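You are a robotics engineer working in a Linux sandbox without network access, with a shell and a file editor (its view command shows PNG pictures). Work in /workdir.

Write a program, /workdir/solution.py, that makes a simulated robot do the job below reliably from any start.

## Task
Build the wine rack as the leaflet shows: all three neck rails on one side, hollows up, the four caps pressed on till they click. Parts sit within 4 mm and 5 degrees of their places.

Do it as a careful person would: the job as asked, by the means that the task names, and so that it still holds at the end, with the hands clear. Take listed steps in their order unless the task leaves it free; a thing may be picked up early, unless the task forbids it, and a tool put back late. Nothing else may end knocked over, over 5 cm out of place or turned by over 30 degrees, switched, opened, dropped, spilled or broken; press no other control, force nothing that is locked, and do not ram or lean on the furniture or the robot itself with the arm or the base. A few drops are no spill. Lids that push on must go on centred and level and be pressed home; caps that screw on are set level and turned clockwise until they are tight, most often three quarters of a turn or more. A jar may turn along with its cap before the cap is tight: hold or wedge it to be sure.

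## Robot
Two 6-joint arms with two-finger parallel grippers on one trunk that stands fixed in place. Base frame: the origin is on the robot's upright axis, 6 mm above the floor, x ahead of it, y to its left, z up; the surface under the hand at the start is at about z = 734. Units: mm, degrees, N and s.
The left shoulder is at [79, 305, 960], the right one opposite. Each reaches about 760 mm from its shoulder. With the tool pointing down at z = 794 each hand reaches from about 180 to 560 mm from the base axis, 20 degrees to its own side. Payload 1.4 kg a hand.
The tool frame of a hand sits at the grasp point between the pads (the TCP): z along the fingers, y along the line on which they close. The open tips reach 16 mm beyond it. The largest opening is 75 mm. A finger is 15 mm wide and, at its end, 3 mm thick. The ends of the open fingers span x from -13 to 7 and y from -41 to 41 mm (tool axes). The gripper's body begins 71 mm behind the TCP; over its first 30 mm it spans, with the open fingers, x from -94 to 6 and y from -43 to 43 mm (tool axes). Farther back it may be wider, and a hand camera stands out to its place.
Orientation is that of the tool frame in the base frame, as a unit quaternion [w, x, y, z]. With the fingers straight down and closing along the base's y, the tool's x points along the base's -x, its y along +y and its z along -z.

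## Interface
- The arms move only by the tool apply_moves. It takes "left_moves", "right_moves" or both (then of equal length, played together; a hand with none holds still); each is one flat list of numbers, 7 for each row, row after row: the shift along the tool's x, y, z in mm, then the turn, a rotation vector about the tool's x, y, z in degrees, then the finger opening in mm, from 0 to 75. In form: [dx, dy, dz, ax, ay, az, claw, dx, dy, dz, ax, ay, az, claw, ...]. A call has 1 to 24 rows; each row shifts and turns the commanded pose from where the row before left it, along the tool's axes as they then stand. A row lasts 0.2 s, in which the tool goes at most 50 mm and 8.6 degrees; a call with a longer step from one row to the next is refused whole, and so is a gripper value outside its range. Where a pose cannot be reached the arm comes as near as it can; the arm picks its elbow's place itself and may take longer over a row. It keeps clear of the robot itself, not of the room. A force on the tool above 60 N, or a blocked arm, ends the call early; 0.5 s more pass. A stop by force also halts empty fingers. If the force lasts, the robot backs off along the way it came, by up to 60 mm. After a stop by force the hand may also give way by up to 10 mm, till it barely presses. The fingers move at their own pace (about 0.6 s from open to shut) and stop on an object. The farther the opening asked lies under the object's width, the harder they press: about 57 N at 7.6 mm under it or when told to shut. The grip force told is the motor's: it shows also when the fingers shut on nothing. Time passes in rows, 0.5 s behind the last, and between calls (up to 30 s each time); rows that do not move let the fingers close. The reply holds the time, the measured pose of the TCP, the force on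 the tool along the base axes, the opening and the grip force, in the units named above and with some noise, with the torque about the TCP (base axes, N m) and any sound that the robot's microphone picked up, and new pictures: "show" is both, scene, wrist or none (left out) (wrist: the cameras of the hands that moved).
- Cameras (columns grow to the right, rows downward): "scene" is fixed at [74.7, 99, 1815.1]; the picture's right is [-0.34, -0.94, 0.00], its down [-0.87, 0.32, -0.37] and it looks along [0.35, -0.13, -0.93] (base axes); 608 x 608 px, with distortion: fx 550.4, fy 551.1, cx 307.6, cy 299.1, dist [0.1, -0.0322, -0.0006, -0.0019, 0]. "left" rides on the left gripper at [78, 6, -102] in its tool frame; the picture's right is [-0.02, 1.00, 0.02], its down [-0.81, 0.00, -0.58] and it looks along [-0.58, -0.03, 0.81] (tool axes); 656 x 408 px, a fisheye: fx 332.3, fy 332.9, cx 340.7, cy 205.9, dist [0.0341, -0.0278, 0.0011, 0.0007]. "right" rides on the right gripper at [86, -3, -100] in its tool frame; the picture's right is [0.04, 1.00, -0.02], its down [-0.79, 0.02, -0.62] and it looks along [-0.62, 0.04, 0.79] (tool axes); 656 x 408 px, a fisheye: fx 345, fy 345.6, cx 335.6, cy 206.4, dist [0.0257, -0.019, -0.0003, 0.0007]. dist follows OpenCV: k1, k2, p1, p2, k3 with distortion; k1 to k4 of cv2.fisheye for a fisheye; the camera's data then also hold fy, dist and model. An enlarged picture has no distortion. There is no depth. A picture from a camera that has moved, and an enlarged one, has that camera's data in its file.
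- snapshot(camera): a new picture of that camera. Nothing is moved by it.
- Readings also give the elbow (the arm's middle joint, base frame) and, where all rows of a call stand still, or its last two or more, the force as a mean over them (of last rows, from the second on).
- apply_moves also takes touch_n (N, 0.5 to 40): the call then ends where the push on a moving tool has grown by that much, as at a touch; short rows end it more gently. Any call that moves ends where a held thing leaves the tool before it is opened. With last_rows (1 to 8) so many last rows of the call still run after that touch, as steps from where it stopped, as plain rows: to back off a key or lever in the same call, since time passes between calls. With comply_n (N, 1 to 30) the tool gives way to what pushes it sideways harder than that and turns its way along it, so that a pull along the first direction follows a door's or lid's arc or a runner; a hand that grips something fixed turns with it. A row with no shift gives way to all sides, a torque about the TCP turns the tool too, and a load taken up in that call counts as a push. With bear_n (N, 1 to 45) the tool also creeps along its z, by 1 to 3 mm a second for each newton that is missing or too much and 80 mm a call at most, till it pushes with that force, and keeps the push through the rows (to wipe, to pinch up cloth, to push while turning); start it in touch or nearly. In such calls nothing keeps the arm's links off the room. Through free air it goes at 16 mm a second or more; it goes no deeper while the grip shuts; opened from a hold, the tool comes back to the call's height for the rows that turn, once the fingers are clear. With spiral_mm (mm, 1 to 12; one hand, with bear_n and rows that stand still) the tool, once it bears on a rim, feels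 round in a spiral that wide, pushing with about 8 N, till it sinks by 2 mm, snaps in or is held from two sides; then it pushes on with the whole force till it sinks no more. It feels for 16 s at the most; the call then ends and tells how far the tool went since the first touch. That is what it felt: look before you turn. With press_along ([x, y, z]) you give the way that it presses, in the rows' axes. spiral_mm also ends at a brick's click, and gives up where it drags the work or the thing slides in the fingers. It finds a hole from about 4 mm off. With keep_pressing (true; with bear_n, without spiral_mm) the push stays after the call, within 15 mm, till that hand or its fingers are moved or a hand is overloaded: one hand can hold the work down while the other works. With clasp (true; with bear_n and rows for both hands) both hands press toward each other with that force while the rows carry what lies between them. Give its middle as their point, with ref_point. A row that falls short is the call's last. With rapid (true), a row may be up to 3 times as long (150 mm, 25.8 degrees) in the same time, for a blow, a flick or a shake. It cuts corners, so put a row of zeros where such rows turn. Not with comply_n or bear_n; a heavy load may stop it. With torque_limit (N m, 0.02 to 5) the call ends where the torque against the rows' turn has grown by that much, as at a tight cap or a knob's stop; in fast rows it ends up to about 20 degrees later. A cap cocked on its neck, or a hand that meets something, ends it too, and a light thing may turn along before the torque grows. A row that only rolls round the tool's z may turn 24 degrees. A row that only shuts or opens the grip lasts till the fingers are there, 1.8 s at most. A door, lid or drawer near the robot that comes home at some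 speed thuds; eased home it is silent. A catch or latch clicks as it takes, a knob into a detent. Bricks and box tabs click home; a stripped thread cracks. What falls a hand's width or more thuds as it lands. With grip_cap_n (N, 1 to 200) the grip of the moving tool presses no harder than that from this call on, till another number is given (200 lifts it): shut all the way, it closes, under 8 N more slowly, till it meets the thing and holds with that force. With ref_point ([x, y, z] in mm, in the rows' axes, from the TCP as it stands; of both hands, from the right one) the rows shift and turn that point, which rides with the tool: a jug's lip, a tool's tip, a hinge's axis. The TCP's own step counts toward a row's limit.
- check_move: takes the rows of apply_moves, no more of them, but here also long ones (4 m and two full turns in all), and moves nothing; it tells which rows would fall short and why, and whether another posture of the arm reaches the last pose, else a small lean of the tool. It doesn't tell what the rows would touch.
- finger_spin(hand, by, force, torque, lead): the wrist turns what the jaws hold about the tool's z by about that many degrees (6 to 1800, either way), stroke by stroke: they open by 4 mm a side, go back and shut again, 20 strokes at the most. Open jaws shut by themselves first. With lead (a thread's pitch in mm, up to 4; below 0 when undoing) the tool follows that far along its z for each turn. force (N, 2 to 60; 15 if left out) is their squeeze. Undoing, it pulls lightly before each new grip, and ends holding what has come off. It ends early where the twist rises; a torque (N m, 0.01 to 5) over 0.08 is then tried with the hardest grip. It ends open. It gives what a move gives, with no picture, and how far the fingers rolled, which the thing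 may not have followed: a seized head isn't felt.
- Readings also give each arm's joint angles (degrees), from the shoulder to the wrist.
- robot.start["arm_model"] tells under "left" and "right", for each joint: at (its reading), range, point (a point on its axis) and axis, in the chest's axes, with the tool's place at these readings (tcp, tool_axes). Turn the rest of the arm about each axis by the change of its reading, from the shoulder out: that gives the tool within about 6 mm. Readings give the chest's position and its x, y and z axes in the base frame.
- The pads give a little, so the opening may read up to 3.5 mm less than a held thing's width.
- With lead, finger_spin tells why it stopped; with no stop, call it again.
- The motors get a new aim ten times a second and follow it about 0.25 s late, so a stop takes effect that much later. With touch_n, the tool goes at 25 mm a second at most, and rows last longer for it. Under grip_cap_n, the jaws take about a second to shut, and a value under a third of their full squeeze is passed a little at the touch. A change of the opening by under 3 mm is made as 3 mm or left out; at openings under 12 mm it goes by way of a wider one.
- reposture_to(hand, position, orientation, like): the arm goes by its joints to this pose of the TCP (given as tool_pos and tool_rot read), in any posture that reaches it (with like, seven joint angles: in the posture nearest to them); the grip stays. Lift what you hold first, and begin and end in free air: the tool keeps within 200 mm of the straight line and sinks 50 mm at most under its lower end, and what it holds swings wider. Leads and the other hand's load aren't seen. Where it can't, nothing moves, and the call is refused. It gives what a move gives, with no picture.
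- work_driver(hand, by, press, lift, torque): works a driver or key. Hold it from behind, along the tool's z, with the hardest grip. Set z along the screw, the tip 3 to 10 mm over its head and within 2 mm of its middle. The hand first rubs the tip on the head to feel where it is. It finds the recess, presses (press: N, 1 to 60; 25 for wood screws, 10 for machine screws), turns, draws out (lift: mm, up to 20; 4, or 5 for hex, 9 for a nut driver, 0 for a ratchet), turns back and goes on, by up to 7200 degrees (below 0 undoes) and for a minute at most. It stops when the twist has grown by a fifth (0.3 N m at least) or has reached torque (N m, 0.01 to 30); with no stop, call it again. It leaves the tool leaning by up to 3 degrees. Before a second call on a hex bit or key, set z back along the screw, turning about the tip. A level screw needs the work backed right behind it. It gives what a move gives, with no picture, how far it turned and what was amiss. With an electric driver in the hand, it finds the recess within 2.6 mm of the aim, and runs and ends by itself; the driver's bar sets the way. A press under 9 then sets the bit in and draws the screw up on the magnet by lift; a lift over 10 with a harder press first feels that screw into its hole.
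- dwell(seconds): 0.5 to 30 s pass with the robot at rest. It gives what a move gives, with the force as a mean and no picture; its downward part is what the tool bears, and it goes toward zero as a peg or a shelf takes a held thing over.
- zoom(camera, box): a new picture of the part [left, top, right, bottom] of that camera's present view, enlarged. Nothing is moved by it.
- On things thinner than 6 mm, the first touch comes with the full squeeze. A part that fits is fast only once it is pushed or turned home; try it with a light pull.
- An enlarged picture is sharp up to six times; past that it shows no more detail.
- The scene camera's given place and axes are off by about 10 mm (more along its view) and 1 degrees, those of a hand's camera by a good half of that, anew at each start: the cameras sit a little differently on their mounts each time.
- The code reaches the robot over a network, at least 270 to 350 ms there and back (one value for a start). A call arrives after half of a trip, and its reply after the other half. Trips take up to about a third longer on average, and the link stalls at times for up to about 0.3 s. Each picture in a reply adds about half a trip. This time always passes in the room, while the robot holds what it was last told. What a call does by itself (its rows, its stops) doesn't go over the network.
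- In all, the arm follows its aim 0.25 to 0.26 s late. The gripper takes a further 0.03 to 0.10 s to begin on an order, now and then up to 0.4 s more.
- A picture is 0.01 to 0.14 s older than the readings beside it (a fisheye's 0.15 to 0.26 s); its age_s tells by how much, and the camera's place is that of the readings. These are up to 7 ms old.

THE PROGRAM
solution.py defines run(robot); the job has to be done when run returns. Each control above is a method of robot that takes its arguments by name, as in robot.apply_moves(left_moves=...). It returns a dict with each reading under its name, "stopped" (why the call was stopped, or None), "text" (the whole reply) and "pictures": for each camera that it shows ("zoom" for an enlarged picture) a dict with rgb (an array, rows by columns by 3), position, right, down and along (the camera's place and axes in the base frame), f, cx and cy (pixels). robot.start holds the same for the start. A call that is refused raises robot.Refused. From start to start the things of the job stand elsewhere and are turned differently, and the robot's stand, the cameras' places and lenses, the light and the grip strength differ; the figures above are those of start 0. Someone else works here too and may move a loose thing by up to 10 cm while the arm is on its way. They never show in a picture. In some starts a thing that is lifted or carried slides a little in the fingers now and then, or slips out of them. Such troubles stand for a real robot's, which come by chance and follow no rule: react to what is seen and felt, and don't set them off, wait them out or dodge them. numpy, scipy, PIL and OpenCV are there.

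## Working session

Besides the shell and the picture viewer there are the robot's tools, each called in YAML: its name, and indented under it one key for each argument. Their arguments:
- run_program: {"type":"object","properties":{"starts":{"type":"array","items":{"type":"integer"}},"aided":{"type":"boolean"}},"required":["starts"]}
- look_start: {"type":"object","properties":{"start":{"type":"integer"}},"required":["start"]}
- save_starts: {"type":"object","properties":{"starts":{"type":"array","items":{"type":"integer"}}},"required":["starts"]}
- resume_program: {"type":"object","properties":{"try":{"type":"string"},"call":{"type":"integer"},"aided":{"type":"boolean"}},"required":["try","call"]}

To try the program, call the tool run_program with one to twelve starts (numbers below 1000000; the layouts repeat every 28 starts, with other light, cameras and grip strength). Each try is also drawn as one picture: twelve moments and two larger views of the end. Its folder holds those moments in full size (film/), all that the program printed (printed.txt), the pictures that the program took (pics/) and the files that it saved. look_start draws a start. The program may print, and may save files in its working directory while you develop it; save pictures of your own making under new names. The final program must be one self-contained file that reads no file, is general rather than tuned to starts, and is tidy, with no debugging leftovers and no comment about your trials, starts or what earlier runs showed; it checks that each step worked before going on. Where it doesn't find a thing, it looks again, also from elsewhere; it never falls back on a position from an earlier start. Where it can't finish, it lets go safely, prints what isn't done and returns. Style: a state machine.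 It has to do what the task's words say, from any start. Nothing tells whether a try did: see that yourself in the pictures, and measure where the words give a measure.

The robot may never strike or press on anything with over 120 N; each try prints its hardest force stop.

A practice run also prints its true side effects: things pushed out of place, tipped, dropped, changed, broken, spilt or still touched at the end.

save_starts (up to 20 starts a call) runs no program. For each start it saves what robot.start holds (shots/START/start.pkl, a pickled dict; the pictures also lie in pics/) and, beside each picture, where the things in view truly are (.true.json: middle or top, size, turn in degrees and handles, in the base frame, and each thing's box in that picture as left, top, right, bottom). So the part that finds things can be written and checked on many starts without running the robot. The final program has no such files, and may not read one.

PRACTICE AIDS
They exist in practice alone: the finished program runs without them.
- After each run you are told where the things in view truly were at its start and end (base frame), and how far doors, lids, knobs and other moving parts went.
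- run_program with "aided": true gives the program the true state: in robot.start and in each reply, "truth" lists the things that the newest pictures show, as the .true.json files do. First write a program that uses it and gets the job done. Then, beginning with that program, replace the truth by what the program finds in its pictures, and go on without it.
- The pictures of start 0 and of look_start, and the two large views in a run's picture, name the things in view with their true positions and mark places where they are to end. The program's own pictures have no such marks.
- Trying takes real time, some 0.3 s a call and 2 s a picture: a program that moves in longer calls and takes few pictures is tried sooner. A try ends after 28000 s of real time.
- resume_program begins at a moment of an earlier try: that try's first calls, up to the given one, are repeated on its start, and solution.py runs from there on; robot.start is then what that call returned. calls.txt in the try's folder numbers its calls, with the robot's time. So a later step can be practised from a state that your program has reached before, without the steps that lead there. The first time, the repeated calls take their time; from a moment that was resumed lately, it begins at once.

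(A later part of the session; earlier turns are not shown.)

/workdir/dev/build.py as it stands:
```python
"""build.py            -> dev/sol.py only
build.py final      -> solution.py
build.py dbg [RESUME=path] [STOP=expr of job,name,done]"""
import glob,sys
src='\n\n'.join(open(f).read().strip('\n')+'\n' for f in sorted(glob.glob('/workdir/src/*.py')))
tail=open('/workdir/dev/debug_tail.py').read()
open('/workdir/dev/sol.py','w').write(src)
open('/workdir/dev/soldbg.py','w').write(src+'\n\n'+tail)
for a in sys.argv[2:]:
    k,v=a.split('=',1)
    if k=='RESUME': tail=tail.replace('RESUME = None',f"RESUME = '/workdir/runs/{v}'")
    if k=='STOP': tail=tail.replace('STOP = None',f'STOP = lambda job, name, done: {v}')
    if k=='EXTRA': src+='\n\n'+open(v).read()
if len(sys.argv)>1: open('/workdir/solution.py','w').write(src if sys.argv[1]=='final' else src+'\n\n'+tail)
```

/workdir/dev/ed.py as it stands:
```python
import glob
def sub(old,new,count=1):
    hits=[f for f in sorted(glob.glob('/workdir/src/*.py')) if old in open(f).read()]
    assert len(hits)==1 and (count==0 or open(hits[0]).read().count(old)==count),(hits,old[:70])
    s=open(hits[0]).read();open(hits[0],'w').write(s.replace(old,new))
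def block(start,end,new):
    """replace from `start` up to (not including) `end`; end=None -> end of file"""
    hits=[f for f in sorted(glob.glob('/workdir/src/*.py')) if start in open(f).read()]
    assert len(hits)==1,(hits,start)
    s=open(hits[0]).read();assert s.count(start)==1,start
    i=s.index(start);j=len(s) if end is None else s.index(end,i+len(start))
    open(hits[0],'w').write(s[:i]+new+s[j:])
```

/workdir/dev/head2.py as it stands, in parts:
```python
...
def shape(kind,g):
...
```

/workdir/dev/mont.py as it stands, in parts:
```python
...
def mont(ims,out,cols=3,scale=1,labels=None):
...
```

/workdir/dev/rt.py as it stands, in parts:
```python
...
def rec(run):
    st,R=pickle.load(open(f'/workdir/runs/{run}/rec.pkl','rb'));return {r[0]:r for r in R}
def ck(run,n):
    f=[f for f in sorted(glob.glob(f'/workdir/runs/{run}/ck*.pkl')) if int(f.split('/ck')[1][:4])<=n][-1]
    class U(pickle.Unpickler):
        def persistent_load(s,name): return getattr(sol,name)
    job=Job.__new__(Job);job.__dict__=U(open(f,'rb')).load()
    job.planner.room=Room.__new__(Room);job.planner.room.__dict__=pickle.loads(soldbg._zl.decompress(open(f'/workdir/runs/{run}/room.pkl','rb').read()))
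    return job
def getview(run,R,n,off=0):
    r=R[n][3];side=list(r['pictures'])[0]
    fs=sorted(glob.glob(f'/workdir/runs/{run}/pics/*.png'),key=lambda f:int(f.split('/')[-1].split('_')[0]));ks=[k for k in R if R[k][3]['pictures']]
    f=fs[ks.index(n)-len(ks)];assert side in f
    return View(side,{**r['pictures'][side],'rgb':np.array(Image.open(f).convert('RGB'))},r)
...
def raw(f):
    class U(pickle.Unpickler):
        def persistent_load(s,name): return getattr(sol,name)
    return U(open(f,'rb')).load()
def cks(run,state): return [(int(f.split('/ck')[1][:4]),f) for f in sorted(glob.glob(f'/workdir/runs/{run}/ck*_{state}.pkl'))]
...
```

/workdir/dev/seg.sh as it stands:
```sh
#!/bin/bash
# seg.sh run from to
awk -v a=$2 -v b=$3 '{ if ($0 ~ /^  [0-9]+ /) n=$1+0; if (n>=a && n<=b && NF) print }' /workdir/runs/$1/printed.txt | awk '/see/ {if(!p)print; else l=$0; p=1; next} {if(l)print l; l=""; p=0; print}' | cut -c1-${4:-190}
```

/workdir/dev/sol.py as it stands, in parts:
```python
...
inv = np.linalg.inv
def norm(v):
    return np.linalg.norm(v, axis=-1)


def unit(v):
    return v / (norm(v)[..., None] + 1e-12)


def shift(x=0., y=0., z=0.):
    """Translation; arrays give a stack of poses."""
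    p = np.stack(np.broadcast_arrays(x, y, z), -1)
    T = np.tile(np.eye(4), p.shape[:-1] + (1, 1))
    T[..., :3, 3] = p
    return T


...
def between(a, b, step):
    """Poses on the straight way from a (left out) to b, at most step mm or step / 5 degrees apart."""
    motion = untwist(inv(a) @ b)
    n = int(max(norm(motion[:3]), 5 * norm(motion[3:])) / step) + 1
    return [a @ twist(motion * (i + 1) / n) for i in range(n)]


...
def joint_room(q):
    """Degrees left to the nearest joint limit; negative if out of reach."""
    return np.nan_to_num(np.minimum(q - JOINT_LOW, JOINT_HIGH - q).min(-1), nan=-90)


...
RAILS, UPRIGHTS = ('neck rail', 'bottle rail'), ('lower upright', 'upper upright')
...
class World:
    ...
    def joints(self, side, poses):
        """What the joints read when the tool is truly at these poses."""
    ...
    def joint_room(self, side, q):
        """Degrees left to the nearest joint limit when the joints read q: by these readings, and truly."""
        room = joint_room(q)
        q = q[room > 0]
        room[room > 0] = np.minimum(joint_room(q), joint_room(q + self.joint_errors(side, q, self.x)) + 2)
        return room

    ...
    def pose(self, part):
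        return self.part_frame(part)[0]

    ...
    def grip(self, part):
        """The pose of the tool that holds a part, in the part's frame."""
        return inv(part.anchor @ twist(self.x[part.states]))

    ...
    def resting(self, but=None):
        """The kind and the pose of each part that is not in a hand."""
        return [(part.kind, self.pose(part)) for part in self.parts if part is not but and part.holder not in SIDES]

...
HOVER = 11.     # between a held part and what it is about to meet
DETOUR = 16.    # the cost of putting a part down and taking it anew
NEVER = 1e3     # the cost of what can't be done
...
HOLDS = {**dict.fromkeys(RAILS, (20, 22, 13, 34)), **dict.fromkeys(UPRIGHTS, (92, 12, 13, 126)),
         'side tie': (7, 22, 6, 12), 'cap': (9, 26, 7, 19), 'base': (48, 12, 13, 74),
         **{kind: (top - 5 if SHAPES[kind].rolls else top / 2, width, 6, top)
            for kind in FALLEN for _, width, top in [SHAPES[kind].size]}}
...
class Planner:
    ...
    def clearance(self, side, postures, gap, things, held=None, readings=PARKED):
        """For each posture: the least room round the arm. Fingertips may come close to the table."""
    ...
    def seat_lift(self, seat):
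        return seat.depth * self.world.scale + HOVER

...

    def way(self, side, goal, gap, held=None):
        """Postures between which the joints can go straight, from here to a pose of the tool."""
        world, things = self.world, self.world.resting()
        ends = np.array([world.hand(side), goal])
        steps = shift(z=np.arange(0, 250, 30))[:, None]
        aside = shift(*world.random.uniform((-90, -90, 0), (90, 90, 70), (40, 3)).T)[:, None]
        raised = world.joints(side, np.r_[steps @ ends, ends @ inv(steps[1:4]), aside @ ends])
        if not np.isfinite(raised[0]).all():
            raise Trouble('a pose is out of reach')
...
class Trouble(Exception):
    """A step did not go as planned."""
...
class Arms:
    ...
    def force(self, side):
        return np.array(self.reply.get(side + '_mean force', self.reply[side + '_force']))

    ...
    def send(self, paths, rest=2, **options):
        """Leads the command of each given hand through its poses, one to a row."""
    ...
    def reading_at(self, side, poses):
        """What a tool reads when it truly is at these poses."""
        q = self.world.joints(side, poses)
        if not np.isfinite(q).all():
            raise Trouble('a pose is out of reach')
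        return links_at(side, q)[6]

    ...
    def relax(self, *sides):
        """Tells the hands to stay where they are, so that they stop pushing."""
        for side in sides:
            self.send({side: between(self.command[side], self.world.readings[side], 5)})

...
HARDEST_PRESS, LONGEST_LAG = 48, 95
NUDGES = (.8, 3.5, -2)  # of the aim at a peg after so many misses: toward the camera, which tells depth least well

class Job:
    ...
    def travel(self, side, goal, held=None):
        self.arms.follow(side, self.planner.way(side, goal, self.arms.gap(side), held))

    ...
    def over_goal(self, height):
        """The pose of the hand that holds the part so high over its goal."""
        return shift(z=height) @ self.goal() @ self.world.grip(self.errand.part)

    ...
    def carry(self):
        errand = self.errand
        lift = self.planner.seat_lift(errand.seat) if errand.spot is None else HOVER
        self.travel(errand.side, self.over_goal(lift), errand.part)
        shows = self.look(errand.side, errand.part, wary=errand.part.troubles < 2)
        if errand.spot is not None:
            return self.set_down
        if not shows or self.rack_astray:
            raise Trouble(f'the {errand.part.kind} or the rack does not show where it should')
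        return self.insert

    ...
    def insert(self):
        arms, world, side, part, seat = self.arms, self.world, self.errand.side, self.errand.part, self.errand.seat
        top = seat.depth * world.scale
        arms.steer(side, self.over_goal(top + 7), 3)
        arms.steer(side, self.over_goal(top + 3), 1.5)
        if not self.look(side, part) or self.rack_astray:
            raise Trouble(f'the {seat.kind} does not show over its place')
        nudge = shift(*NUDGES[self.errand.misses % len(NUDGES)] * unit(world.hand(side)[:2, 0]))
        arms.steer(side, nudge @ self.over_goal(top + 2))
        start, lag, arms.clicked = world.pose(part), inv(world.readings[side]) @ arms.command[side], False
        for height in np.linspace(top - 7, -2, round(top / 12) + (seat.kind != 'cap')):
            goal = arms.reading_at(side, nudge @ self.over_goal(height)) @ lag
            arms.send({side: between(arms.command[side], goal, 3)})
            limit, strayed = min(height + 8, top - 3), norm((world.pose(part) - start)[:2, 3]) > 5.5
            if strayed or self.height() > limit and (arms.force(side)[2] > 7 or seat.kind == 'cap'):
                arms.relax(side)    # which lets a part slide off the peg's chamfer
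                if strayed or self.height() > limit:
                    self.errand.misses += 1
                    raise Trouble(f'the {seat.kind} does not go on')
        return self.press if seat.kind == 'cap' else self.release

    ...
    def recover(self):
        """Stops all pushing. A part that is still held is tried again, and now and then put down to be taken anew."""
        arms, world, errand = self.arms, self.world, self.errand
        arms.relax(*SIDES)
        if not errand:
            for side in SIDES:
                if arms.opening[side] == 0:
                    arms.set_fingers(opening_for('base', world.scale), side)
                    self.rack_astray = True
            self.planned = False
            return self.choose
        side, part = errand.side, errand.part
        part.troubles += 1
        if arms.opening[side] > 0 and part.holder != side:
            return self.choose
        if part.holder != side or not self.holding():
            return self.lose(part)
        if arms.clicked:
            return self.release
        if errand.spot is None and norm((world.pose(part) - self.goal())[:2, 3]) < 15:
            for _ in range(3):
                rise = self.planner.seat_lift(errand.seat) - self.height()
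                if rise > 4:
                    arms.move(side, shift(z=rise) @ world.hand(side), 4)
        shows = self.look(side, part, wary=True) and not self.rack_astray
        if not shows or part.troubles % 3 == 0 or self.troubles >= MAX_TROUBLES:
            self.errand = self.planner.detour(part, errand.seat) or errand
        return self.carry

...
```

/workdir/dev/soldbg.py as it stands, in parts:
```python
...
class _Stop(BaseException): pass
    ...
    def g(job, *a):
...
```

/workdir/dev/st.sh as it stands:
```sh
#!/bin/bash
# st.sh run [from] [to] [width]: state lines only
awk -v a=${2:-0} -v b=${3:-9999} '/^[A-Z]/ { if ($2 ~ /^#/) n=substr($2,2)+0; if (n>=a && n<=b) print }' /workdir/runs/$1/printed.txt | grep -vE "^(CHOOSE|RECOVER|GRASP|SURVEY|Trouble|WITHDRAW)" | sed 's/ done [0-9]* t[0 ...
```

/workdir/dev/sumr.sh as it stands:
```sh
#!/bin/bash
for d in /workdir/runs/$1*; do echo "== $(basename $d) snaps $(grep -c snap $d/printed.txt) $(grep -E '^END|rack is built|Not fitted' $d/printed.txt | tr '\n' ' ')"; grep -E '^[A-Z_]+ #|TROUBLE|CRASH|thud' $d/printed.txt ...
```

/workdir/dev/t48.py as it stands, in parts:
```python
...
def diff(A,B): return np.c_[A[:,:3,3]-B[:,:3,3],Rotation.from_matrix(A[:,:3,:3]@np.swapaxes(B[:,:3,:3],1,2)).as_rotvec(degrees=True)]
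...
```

```bash
cd /workdir; cp dev/final_044.py solution.py; bash dev/sumr.sh 045 130 10
```

```text
== 045_start239 snaps 4 The rack is built. END t2942 cpu172 
== 045_start242 snaps 4 The rack is built. END t2903 cpu174 
CARRY #510 done 13 t1674 
TROUBLE stopped in row 6 (left hand): the held thing left the tool; the commanded pose is now the measured one ['carry', 'travel',
CHOOSE #514 done 13 t1686 
SEARCH #514 done 13 t1686 
== 045_start246 snaps 4 The rack is built. END t3061 cpu218 
CHOOSE #121 done 0 t634 
SEARCH #121 done 0 t634 
== 045_start250 snaps 4 The rack is built. END t2896 cpu203 
CHOOSE #554 done 13 t1929 
SEARCH #554 done 13 t1929 
== 045_start256 snaps 4 The rack is built. END t3409 cpu224 
INSERT #569 done 13 t1923 
TROUBLE the neck rail does not go on ['insert']
INSERT #583 done 13 t2066 
TROUBLE the neck rail does not go on ['insert']
== 045_start257 snaps 4 The rack is built. END t3237 cpu185 
CARRY #340 done 6 t1124 
TROUBLE the neck rail or the rack does not show where it should ['carry']
== 045_start258 snaps 4 The rack is built. END t3069 cpu176 
CHOOSE #73 done 0 t447 
SEARCH #73 done 0 t447 
== 045_start259 snaps 4 The rack is built. END t3196 cpu193 
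== 045_start260 snaps 4 The rack is built. END t3494 cpu229 
CARRY #169 done 0 t767 
TROUBLE stopped in row 19 (right hand): the held thing left the tool; the commanded pose is now the measured one ['carry', 'travel
CHOOSE #173 done 0 t777 
SEARCH #173 done 0 t777 
CARRY #627 done 12 t2090 
TROUBLE the neck rail or the rack does not show where it should ['carry']
== 045_start261 snaps 4 The rack is built. END t3213 cpu212 
CARRY #133 done 1 t623 
TROUBLE stopped in row 5 (left hand): the held thing left the tool; the commanded pose is now the measured one ['carry', 'travel',
CHOOSE #137 done 1 t642 
SEARCH #137 done 1 t642 
CARRY #161 done 1 t699 
TROUBLE something holds up the left hand ['carry', 'travel', 'follow', 'check_free']
CARRY #551 done 13 t1920 
TROUBLE the bottle rail or the rack does not show where it should ['carry']
CARRY #609 done 14 t2182 
TROUBLE stopped in row 6 (right hand): the held thing left the tool; the commanded pose is now the measured one ['carry', 'travel'
```

```bash
cd /workdir/dev; bash seg.sh 045_start256 563 603 150 | cut -c1-140 | grep -v '^Trouble' | head -70
```

```text
  563 l4 gap22.0 F[-3.4 -1.7 1.2] grip[0.2 -0.5 -0.0 0.0 -0.2 0.0] 
  564 l4 gap22.0 F[1.9 1.4 -3.9] goal[-196.5 -350.3 -220.6 0.3 -0.1 -124.5] 
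  565 l2 gap22.0 F[0.5 0.6 -2.9] goal[-196.5 -350.4 -220.6 0.3 -0.1 -124.5] 
    see base(0,0.80)[0.0 -0.0 0.1 -0.0 0.0 0.0] neck rail(355,0.98)[-0.1 0.1 1.4 0.0 -0.9 0.0] low: s1.0132
CARRY #565 done 13 t1876 
  566 l21 gap22.0 F[7.9 1.0 -0.6] goal[-220.3 -210.6 -36.6 42.7 -21.4 113.0] 
  567 l21 gap22.0 F[-0.9 0.3 0.9] goal[-127.4 -92.5 80.3 25.8 -5.2 28.4] 
  568 l21 gap22.0 F[0.8 0.9 -0.1] goal[-3.9 3.7 66.1 0.4 0.7 0.7] 
  569 l2 gap22.0 F[1.3 0.3 0.4] goal[-3.9 3.7 66.1 0.4 0.7 0.7] 
    see base(1959,0.97)[-2.9 -1.0 -0.5 -0.0 0.1 -0.1] neck rail(360,0.57)[-0.1 0.1 1.2 -0.0 0.4 0.1] low: s1.0131
    see base(1960,0.97)[-3.0 -1.0 -0.5 -0.0 0.1 -0.1] neck rail(362,0.85)[0.3 0.2 14.6 0.1 1.8 0.1] low: s1.0131
INSERT #569 done 13 t1923 
  570 l4 gap22.0 F[-2.0 3.7 -4.2] goal[-2.3 1.0 67.0 -0.1 0.9 0.1] 
  571 l3 gap22.0 F[6.3 -4.4 2.2] goal[-0.2 0.3 65.1 -0.2 0.1 -0.3] 
  572 l3 gap22.0 F[5.8 -4.0 2.7] goal[0.5 -0.4 62.7 0.0 -0.2 -0.2] 
  573 l2 gap22.0 F[5.1 -3.6 2.2] goal[0.6 -0.4 62.7 0.0 -0.2 -0.2] 
    see base(2081,0.96)[-1.4 -1.1 0.1 -0.1 0.1 -0.3] neck rail(361,0.95)[-0.4 -0.1 -1.0 -0.0 0.8 -0.1] low: n1(116,0.43) s1.0132
  574 l3 gap22.0 F[-0.9 2.7 -1.6] goal[-1.4 -0.5 61.2 -0.1 0.5 0.1] 
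  575 l3 gap22.0 F[-2.5 5.0 -3.7] goal[-0.8 0.2 61.6 -0.1 0.2 0.1] 
  576 l6 gap22.0 F[4.5 -2.6 5.3] goal[-4.9 1.6 54.9 0.7 1.5 0.3] 
  577 l6 gap22.0 F[-0.9 1.0 5.8] goal[-9.0 3.6 50.1 1.3 3.1 0.2] 
  578 l8 gap22.0 F[0.2 -0.2 1.5] goal[-14.0 6.6 49.8 1.2 4.8 0.6] 
TROUBLE the neck rail does not go on ['insert']
RECOVER #578 done 13 t2016 
  579 l4 gap22.0 F[-3.3 3.5 -0.8] goal[-17.2 9.3 48.0 1.3 5.9 0.9] 
  580 r3 gap28.1 F[-1.9 0.9 -0.3] 
  581 l2 gap22.0 F[-3.0 3.3 -0.9] goal[-17.1 9.3 48.0 1.3 5.9 0.9] 
    see base(1596,0.98)[0.0 0.0 -0.4 0.0 -0.0 0.2] neck rail(361,0.98)[-0.2 -0.0 -0.6 0.0 0.4 -0.0] low: s1.0132
CARRY #581 done 13 t2037 
  582 l13 gap22.0 F[4.9 -3.8 2.0] goal[-3.9 2.6 67.0 0.0 1.1 0.2] 
  583 l2 gap22.0 F[4.1 -3.0 1.3] goal[-3.6 2.7 67.0 0.0 1.0 0.2] 
    see base(2027,0.96)[-0.2 -0.1 0.3 -0.0 -0.0 -0.2] neck rail(362,0.88)[-0.1 -0.0 -0.4 -0.0 0.3 -0.0] low: s1.0132
INSERT #583 done 13 t2066 
  584 l3 gap22.0 F[6.2 -5.0 2.6] goal[-1.2 1.4 66.1 0.1 0.5 0.3] 
  585 l3 gap22.0 F[2.9 -0.7 0.5] goal[-0.5 -0.5 62.7 -0.2 0.0 0.2] 
  586 l2 gap22.0 F[3.2 -1.3 1.3] goal[-0.4 -0.5 62.7 -0.2 0.0 0.2] 
    see base(2107,0.95)[-0.8 -0.9 -0.0 -0.0 0.0 -0.1] neck rail(362,0.98)[-0.1 -0.0 -0.2 0.0 0.2 -0.0] low: s1.0133
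  587 l3 gap22.0 F[-3.8 5.0 -4.1] goal[-3.4 0.1 60.7 0.0 -0.1 -0.2] 
  588 l5 gap22.0 F[2.3 -1.2 3.8] goal[-7.0 0.7 55.6 0.5 1.4 -0.1] 
  589 l6 gap22.0 F[0.9 -0.8 7.7] goal[-13.2 3.4 48.9 1.1 4.0 0.1] 
  590 l8 gap22.0 F[-1.1 0.7 1.5] goal[-17.8 7.1 48.5 1.2 5.6 0.5] 
TROUBLE the neck rail does not go on ['insert']
RECOVER #590 done 13 t2130 
  591 l4 gap22.0 F[-3.9 4.2 -1.1] goal[-19.7 9.7 48.0 1.4 6.5 0.7] 
  592 r3 gap28.1 F[-1.2 -0.2 0.9] 
  593 l2 gap22.0 F[-3.0 3.3 -0.9] goal[-19.6 9.7 48.1 1.4 6.5 0.7] 
    see base(1581,0.98)[-0.0 -0.0 -0.2 -0.0 -0.0 0.2] neck rail(362,0.98)[-0.0 -0.0 -0.2 0.0 0.1 -0.0] low: s1.0133
CARRY #593 done 13 t2147 
  594 l13 gap22.0 F[1.8 -2.4 -0.2] goal[-0.4 2.8 65.0 0.1 0.2 0.3] 
  595 l2 gap22.0 F[1.9 -2.4 0.1] goal[-0.2 2.9 65.0 0.1 0.2 0.3] 
    see base(2097,0.97)[0.9 1.3 0.1 0.0 -0.0 0.1] neck rail(363,0.98)[-0.1 -0.0 -0.0 -0.0 0.1 -0.0] low: s1.0132
INSERT #595 done 13 t2171 
  596 l3 gap22.0 F[-0.4 0.1 -1.3] goal[0.7 -0.8 67.2 -0.0 -0.0 -0.1] 
  597 l3 gap22.0 F[1.4 -1.9 -0.2] goal[-0.1 -0.2 59.7 -0.4 -0.1 -0.2] 
  598 l3 gap22.0 F[0.9 -1.5 -0.5] goal[-0.5 0.7 63.0 0.1 -0.0 0.0] 
  599 l2 gap22.0 F[2.4 -2.9 0.7] goal[-0.5 0.7 63.0 0.1 -0.0 0.0] 
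    see base(2122,0.97)[0.3 0.1 0.2 -0.0 -0.0 0.2] neck rail(363,0.92)[-0.0 -0.0 -0.1 -0.0 0.1 0.0] low: s1.0132
  600 l3 gap22.0 F[0.1 0.3 -0.9] goal[2.6 0.5 61.2 0.0 -0.2 -0.0] 
  601 l6 gap22.0 F[3.6 -4.1 1.5] goal[2.2 -2.1 51.0 -0.0 -0.1 -0.0] 
  602 l6 gap22.0 F[1.4 -1.8 -0.3] goal[1.7 -1.4 39.6 -0.1 -0.0 0.1] 
  603 l6 gap22.0 F[2.4 -2.2 0.4] goal[1.4 -0.7 28.7 -0.0 -0.0 0.1] 
```

```bash
cd /workdir/dev; bash st.sh 045_start261 130 200 170 | head -24;  bash seg.sh 045_start261 158 172 150 | head -30; bash st.sh 045_start261 605 700 150 | head -30
```

```text
CARRY #133 
TROUBLE stopped in row 5 (left hand): the held thing left the tool; the commanded pose is now the measured one ['carry', 'travel', 'follow', 'send']
SEARCH #137 
PLAN #142 
REACH #142 left bottle rail cost 13 tilt 29 lean -16 at [5.1 -0.4 21.9] from [656.2 281.6 740.5] to spot [251.8 -149.8 740.5]
CARRY #161 
TROUBLE something holds up the left hand ['carry', 'travel', 'follow', 'check_free']
CARRY #167 
SET_DOWN #169 
RELEASE #172 
REACH #176 left cap cost 2 tilt 40 lean 0 at [-5.6 4.7 18.6] from [613.6 0.2 740.6] to spot [361.6 486.9 740.6]
CARRY #188 
SET_DOWN #192 
RELEASE #195 
REACH #199 left bottle rail cost 3 tilt 5 lean 0 at [4.4 -0.0 23.1] from [255.0 -136.4 740.5] to seat [305.4 -3.6 758.9]
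  158 l3 gap32.0 F[8.5 -1.7 -0.6] grip[0.9 0.1 0.5 0.3 0.0 0.0] 
  159 l4 gap21.8 F[2.4 -0.6 0.6] grip[0.4 0.3 0.4 0.0 -0.0 -0.3] 
  160 l4 gap21.8 F[4.2 -0.9 -2.3] goal[440.4 -397.0 9.7 2.4 23.0 167.2] 
  161 l2 gap21.8 F[-2.7 0.2 -1.3] goal[440.0 -397.5 10.5 2.4 23.2 167.2] 
    see base(0,0.80)[-0.6 -0.3 0.6 0.0 0.0 0.1] bottle rail(391,0.95)[-1.6 0.1 1.8 -0.0 0.3 0.4] low: s1.0218
CARRY #161 done 1 t699 
  162 l23 gap21.4 F[-6.8 6.4 -4.3] goal[81.9 -156.5 166.8 25.6 -0.1 111.6] 
  163 l22 gap21.4 F[4.2 -8.2 0.9] goal[73.8 -7.0 186.5 4.3 -11.5 37.6] 
  164 l22 gap21.4 F[-1.5 7.1 20.2] goal[-4.7 -4.2 24.1 -0.5 1.4 0.9] 
TROUBLE something holds up the left hand ['carry', 'travel', 'follow', 'check_free']
Trouble: something holds up the left hand.
RECOVER #164 done 1 t729 
  165 l5 gap21.4 F[0.0 1.1 3.8] goal[-5.9 -5.1 26.7 -0.8 2.0 1.2] 
  166 r3 gap27.8 F[-0.2 -2.1 1.4] 
  167 l2 gap21.4 F[1.6 -1.1 5.2] goal[-5.9 -5.1 26.6 -0.8 2.0 1.2] 
    see base(190,0.12)[-0.4 -0.6 -0.2 0.1 -0.1 0.8] bottle rail(377,0.12)[0.1 0.0 -2.3 0.0 0.0 -0.0] low: b0(190,0.12) s15(69,0.45) b20(377,0.12) s1.0
    see base(521,0.88)[-8.5 16.7 -0.5 0.2 -0.1 -5.8] bottle rail(385,0.33)[-9.2 0.2 -27.7 -0.3 -4.5 -0.1] low: b20(385,0.33) s1.0218
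CARRY #167 done 1 t736 
  168 l7 gap21.4 F[3.0 -4.3 -2.6] goal[2.7 1.1 8.5 0.1 -0.3 -0.2] 
  169 l2 gap21.4 F[2.0 -2.4 -2.0] goal[2.5 1.8 8.5 0.1 -0.3 -0.3] 
    see base(485,0.82)[-1.4 0.2 0.8 0.0 0.1 -0.1] bottle rail(406,0.52)[-0.9 -0.0 -1.9 0.0 -0.3 0.0] low: s1.0216
    see base(485,0.82)[-1.4 0.1 0.8 0.0 0.1 -0.1] bottle rail(410,0.99)[-9.2 0.0 -3.0 0.7 -0.7 0.1] low: s1.0216
SET_DOWN #169 done 1 t743 
  170 l5 gap21.4 F[0.6 -2.4 -2.0] goal[-0.2 0.1 6.1 0.6 -0.3 0.1] 
  171 l4 gap21.4 F[-0.1 -0.1 -0.3] goal[-0.2 -0.1 3.4 -0.2 0.3 0.3] 
  172 l4 gap21.4 F[-0.7 1.5 0.9] goal[-0.2 -1.3 -0.3 -0.3 0.2 -0.1] 
RELEASE #172 done 1 t749 
CARRY #609 
TROUBLE stopped in row 6 (right hand): the held thing left the tool; the commanded pose is now the measured one ['carry', 'travel', 'follow', 'send']
SEARCH #613 
PLAN #620 
REACH #620 right side tie cost 5 tilt 40 lean 0 at [-7.7 0.0 18.6] from [445.8 -413.1 741.3] to seat [336.9 134.0 1006.8]
CARRY #630 
INSERT #635 
RELEASE #642 
REACH #647 right side tie cost 3 tilt 25 lean 0 at [-5.7 0.0 19.5] from [562.6 -328.2 741.4] to seat [425.6 -76.7 1006.9]
CARRY #658 
INSERT #661 
RELEASE #668 
REACH #673 right cap cost 3 tilt 30 lean 0 at [1.1 6.2 19.4] from [232.1 -357.9 741.4] to seat [261.3 102.0 1019.1]
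CARRY #685 
INSERT #689 
PRESS #694 
RELEASE #700 
```

```bash
cd /workdir/dev; cat > t88.py <<'E'
from rt import *
run='045_start261';R=rec(run)
ims=[cv2.resize((255*(getview(run,R,n).rgb/255.)**.7).astype(np.uint8),None,fx=1,fy=1) for n in (161,167,169)]
run='045_start256';R=rec(run)
ims+=[cv2.resize((255*(getview(run,R,n).rgb/255.)**.7).astype(np.uint8),(ims[0].shape[1],ims[0].shape[0])) for n in (573,581,593)]
mont(ims,'/workdir/v/a.png',3,1,[161,167,169,573,581,593])
E
python t88.py
```

```text
(no output)
```

View /workdir/v/a.png

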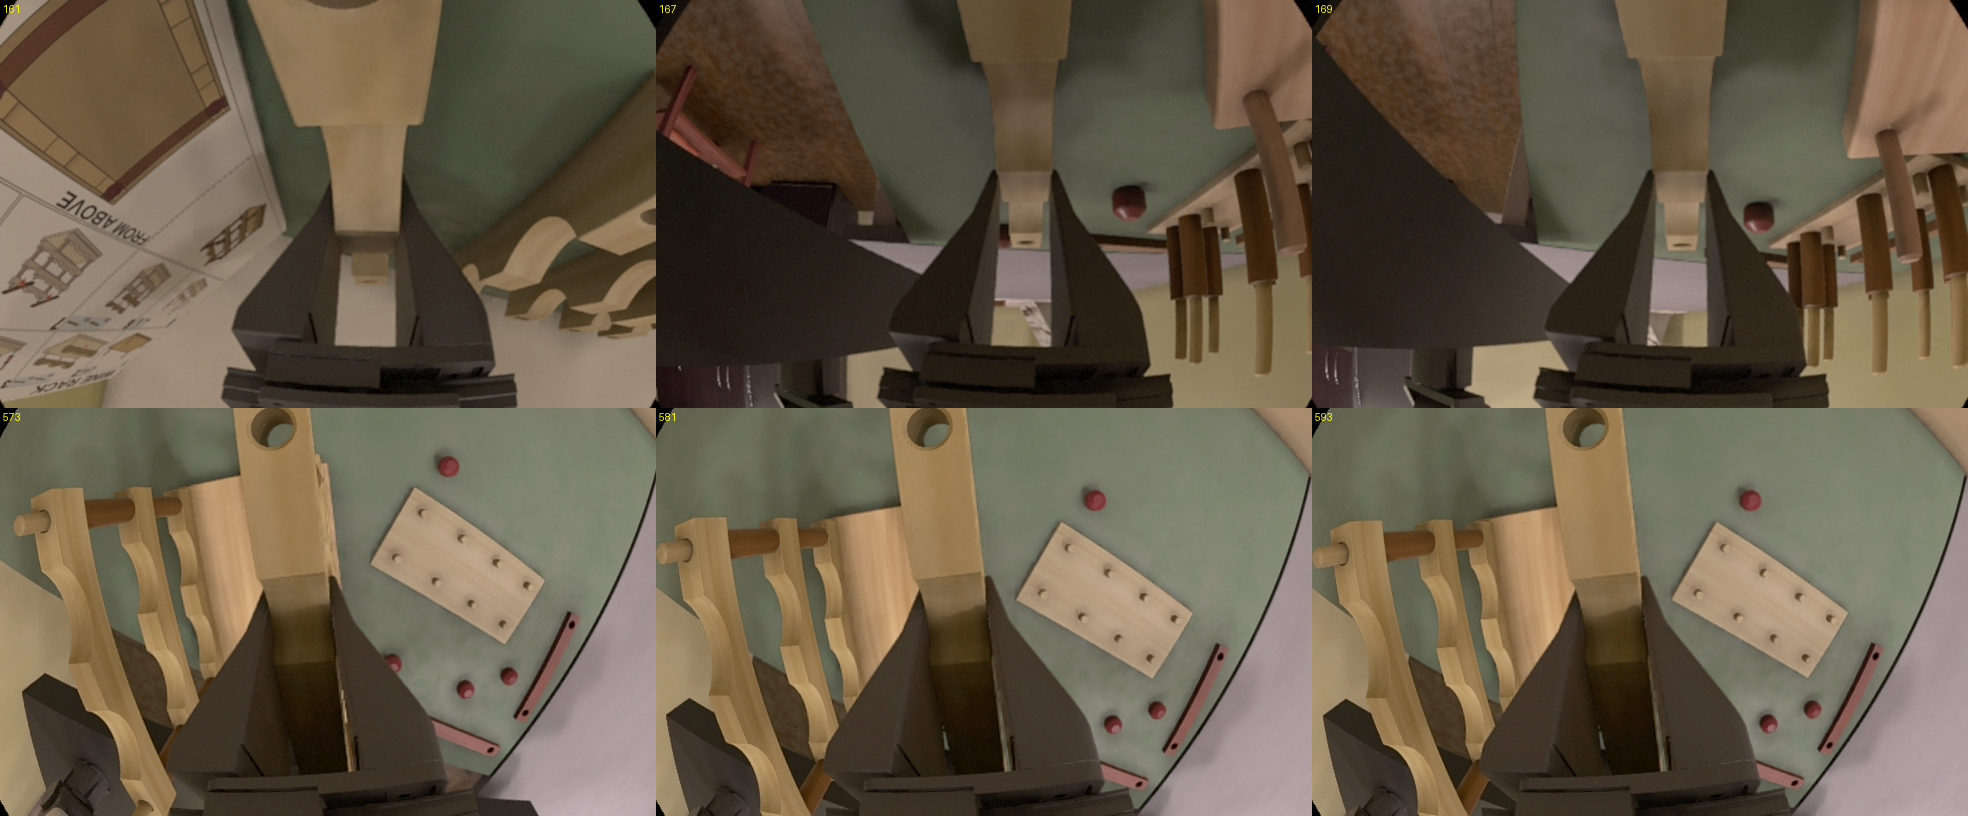

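```bash
cd /workdir/dev; cmp ../solution.py final_044.py; cat t70.py
```

```text
# lateral drift + pitch during the lowering of bars, by outcome
import re,glob,numpy as np,sys
ok=[];
for f in sorted(sum([glob.glob(f'/workdir/runs/{p}_*/printed.txt') for p in sys.argv[1:]],[])):
    L=[l for l in open(f).read().split('\n') if l.strip()];kind=None
    for i,l in enumerate(L):
        m=re.match(r'REACH #\d+ done \d+ t\d+ \w+ (.*?) cost \d+ tilt (\S+)',l)
        if m: kind,tilt=m[1],m[2]
        if l.startswith('INSERT'):
            rows=[];j=i+1
            while j<len(L) and L[j].startswith(' '):
                m=re.match(r'  (\d+) [lr](\d+) .*F\[(.*?)\] goal\[(.*?)\]',L[j])
                if m: rows.append([float(m[1]),float(m[2])]+[float(x) for x in (m[3]+' '+m[4]).split()])
                j+=1
            if j>=len(L) or not rows or kind=='cap': continue
            A=np.array(rows);k=np.flatnonzero(A[:,1]>=5)
            if not len(k): continue
            k=k[k>np.flatnonzero(A[:,1]==2)[0]] if (A[:,1]==2).any() else []
            if not len(k): continue
            D=A[k[0]:,5:]-A[k[0]-1,5:];good=L[j].startswith('RELEASE')
            lat=np.hypot(D[:,0],D[:,1]);rot=np.hypot(D[:,3],D[:,4])
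            if good: ok.append((kind[-4:],lat[0],rot[0],lat.max(),rot.max(),A[k[0]:,4].max(),-D[0,2]))
            if not good or lat.max()>5: print(f.split('/')[3],l.split()[1],kind,tilt,'OK' if good else 'MISS','lat',lat.round(1),'rot',rot.round(1),'dz',D[:,2].round(),'F',A[k[0]:,4].round())
for kd in ('rail','ight',' tie'):
    B=np.array([o[1:] for o in ok if o[0]==kd]);print(kd,len(B),'lat0 rot0 latmax rotmax F dz0');print(np.percentile(B,[1,50,90,99,100],axis=0).round(1))
```

```bash
cd /workdir/dev; cat > t89.py <<'E'
# aim and final place of each insertion along the nudge direction
from rt import *
import re,sys
rows=[]
for run in sum((runs(p) for p in sys.argv[1:]),[]):
    L=[l for l in open(f'/workdir/runs/{run}/printed.txt').read().split('\n') if l.strip()]
    C=dict(cks(run,'insert'))
    for i,l in enumerate(L):
        if not l.startswith('INSERT'): continue
        n=int(l.split()[1][1:]);d=raw(C[n]);e,w=d['errand'],d['world'];g=w.grip(e.part);u=unit(g[:2,0]);v=np.array([-u[1],u[0]])
        A=[];j=i+1;seen=None
        while L[j].startswith(' '):
            m=re.match(r'  (\d+) [lr](\d+) .*F\[(.*?)\] goal\[(.*?)\]',L[j])
            if m: A.append([float(x) for x in m[4].split()])
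            j+=1
        A=np.array(A);top=e.seat.depth*w.scale;k=np.flatnonzero(np.diff(A[:,2])<-3);k=[x for x in k if A[x+1,2]<top-.8]
        if not k: continue
        a,b=A[k[0]],A[-1];ok=not L[j].startswith('TROUBLE')
        rows.append((run[:3]+run[-4:],n,e.part.kind,e.seat.anchor[2,3],e.misses,ok,a[:2]@u,a[:2]@v,b[:2]@u,b[:2]@v,np.degrees(np.arcsin(-g[2,0])),a[5],b[5]))
pickle.dump(rows,open('/tmp/ins.pkl','wb'))
for kinds in (('neck rail',),('bottle rail',),UPRIGHTS,('side tie',),('cap',)):
    for z in sorted({r[3] for r in rows if r[2] in kinds}):
        B=np.array([r[6:10] for r in rows if r[2] in kinds and r[3]==z and r[5]])
        print(kinds[0],z,len(B),'misses',sum(r[2] in kinds and r[3]==z and not r[5] for r in rows),'aim u,v / end u,v',B.mean(0).round(1),B.std(0).round(1))
for r in rows:
    if not r[5] or r[4]: print(*r[:6],np.round(r[6:],1))
E
python t89.py 033 037 040 041 044 045
```

```text
neck rail 18.0 56 misses 0 aim u,v / end u,v [ 0.6  0.   0.2 -0.1] [0.4 0.4 0.7 0.6]
neck rail 122.0 54 misses 0 aim u,v / end u,v [ 0.7  0.   0.4 -0.1] [0.5 0.4 0.9 0.6]
neck rail 226.0 53 misses 2 aim u,v / end u,v [ 0.6 -0.1  0.3 -0.2] [0.6 0.4 0.9 0.8]
bottle rail 18.0 55 misses 4 aim u,v / end u,v [0.7 0.1 0.1 0.1] [0.6 0.4 0.8 0.6]
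bottle rail 122.0 54 misses 2 aim u,v / end u,v [ 0.6  0.   0.  -0.2] [0.4 0.4 1.  0.7]
bottle rail 226.0 53 misses 0 aim u,v / end u,v [ 0.6 -0.   0.3 -0.1] [0.4 0.4 0.7 0.7]
lower upright 52.0 220 misses 0 aim u,v / end u,v [ 0.7 -0.   0.2  0. ] [0.6 0.4 0.5 0.6]
lower upright 156.0 216 misses 0 aim u,v / end u,v [ 0.7 -0.1 -0.4  0. ] [0.5 0.5 0.9 0.7]
side tie 260.0 104 misses 0 aim u,v / end u,v [ 0.6  0.   0.3 -0. ] [0.4 0.3 0.8 0.6]
cap 272.0 207 misses 0 aim u,v / end u,v [ 0.6 -0.   0.8  0. ] [0.4 0.4 0.5 0.5]
033t201 387 bottle rail 122.0 0 False [ 1.4 -0.9  1.7 -2.6  6.7  0.1 -0.1]
033t201 415 bottle rail 122.0 1 False [ 2.6 -0.3 -0.6 -1.4 25.  -0.  -0.1]
037t210 167 bottle rail 18.0 0 False [ -0.9  -0.3   9.8   0.9 -16.3   0.1  -0.6]
037t219 246 bottle rail 18.0 1 False [ 2.6 -0.3  4.4 -0.6 -0.1 -0.2 -0.2]
037t219 259 bottle rail 18.0 2 True [-1.6 -0.6 -1.7  0.7 -0.2  0.   0.3]
041t232 257 bottle rail 18.0 0 False [ 0.2 -0.1 -0.6 -1.  -0.2 -0.  -0.2]
041t232 271 bottle rail 18.0 1 False [ 2.6 -0.1  3.4 -0.9 -1.   0.1  0.3]
041t232 284 bottle rail 18.0 2 True [-1.2 -0.  -2.1  0.1 -1.7  0.   0.5]
045t256 569 neck rail 226.0 0 False [  0.8  -0.2  14.   -6.5 -23.8   0.1   0.6]
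045t256 583 neck rail 226.0 1 False [  3.4  -0.1  17.8  -7.1 -22.3  -0.2   0.5]
045t256 595 neck rail 226.0 2 True [ -2.6  -0.5  -1.4   0.3 -21.8  -0.    0. ]
```

```bash
cd /workdir/dev; grep -n "^NUDGES\|def raised\|^SLIDE" ../src/*.py; cat > e1.py <<'E'
from ed import *
sub("NUDGES = (.8, 3.5, -2)  # of the aim at a peg after so many misses: toward the camera, which tells depth least well",
    "NUDGES = (.3, -2.2, 2.8)    # of the aim at a peg after so many misses: toward the camera, which tells depth least well")
block("        start, lag, arms.clicked = world.pose(part)","        return self.press if","""        start, above, arms.clicked = world.pose(part), arms.command[side], False
        lag = inv(world.readings[side]) @ above
        for height in np.linspace(top - 7, -2, round(top / 12) + (seat.kind != 'cap')):
            goal = arms.reading_at(side, nudge @ self.over_goal(height)) @ lag
            arms.send({side: between(arms.command[side], goal, 3)})
            if arms.clicked:
                break
            limit, strayed = min(height + 8, top - 3), norm((world.pose(part) - start)[:2, 3]) > 5.5
            stuck = self.height() > limit and (arms.force(side)[2] > 7 or seat.kind == 'cap')
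            if stuck and not strayed:
                arms.relax(side)    # which lets a part slide off the peg's chamfer
            if strayed or stuck and self.height() > limit:
                self.errand.misses += 1
                arms.send({side: between(arms.command[side], above, 3)})
                raise Trouble(f'the {seat.kind} does not go on')
""")
sub("""        lift = self.planner.seat_lift(errand.seat) if errand.spot is None else HOVER
        self.travel(errand.side, self.over_goal(lift), errand.part)
""","""        goal = self.over_goal(self.planner.seat_lift(errand.seat) if errand.spot is None else HOVER)
        if errand.part.kind in RAILS:
            goal = self.planner.raised(errand.side, goal, errand.part)
        self.travel(errand.side, goal, errand.part)
""")
sub("""DETOUR = 16. ""","""SLIDE = 20.     # how far a rail may sink between the fingers and still be held
DETOUR = 16. """)
sub("""    def way(self, side, goal, gap, held=None):""",'''    def raised(self, side, tool, held):
        """A pose of the tool, lifted by as much as the held rail may have sunk, as far as the arm has room."""
        poses = shift(z=np.linspace(SLIDE, 0, 6)) @ tool
        q = self.world.joints(side, poses)
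        fit = self.world.joint_room(side, q) > 5
        fit[fit] = self.clearance(side, q[fit], HOLDS[held.kind][1], self.world.resting(), held) > 5
        return next(iter(poses[fit]), tool)

    def way(self, side, goal, gap, held=None):''')
sub("norm((world.pose(part) - self.goal())[:2, 3]) < 15:","norm((world.pose(part) - self.goal())[:2, 3]) < 25:")
E
python e1.py && python build.py && awk 'length>120 {print FILENAME":"FNR": "length}' ../src/*.py; cat > t90.py <<'E'
from rt import *
import sys
for run in sum((runs(p) for p in sys.argv[1:]),[]):
    out=[]
    for st in ('insert','set_down'):
      for n,f in cks(run,st):
        if raw(f)['errand'].part.kind not in RAILS: continue
        j=ck(run,n);e=j.errand
        if not e or e.part.holder!=e.side: continue
        g=j.over_goal(j.planner.seat_lift(e.seat) if e.spot is None else HOVER)
        out.append(int(round((j.planner.raised(e.side,g,e.part)-g)[2,3])))
    print(run,out)
E
python t90.py 045
```

```text
../src/80_job.py:11:NUDGES = (.8, 3.5, -2)  # of the aim at a peg after so many misses: toward the camera, which tells depth least well
045_start239 [20, 20, 16, 20, 20, 20, 20]
045_start242 [20, 20, 20, 20, 12, 20, 20]
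045_start246 [20, 20, 20, 20, 20, 20, 20, 20]
045_start250 [20, 20, 20, 20, 0, 8, 20]
045_start256 [20, 20, 20, 20, 16, 0, 0, 0, 20]
045_start257 [20, 20, 0, 20, 20, 0, 20, 20]
045_start258 [20, 20, 20, 20, 8, 20, 20]
045_start259 [16, 20, 20, 20, 4, 0, 20, 20, 20]
045_start260 [20, 20, 20, 20, 20, 12, 20, 20]
045_start261 [20, 20, 16, 20, 20, 0, 20, 20]
```

```bash
cd /workdir; python dev/build.py final; cp solution.py dev/final_046.py; python dev/build.py dbg; cp -r src dev/src_046
```

```text
(no output)
```

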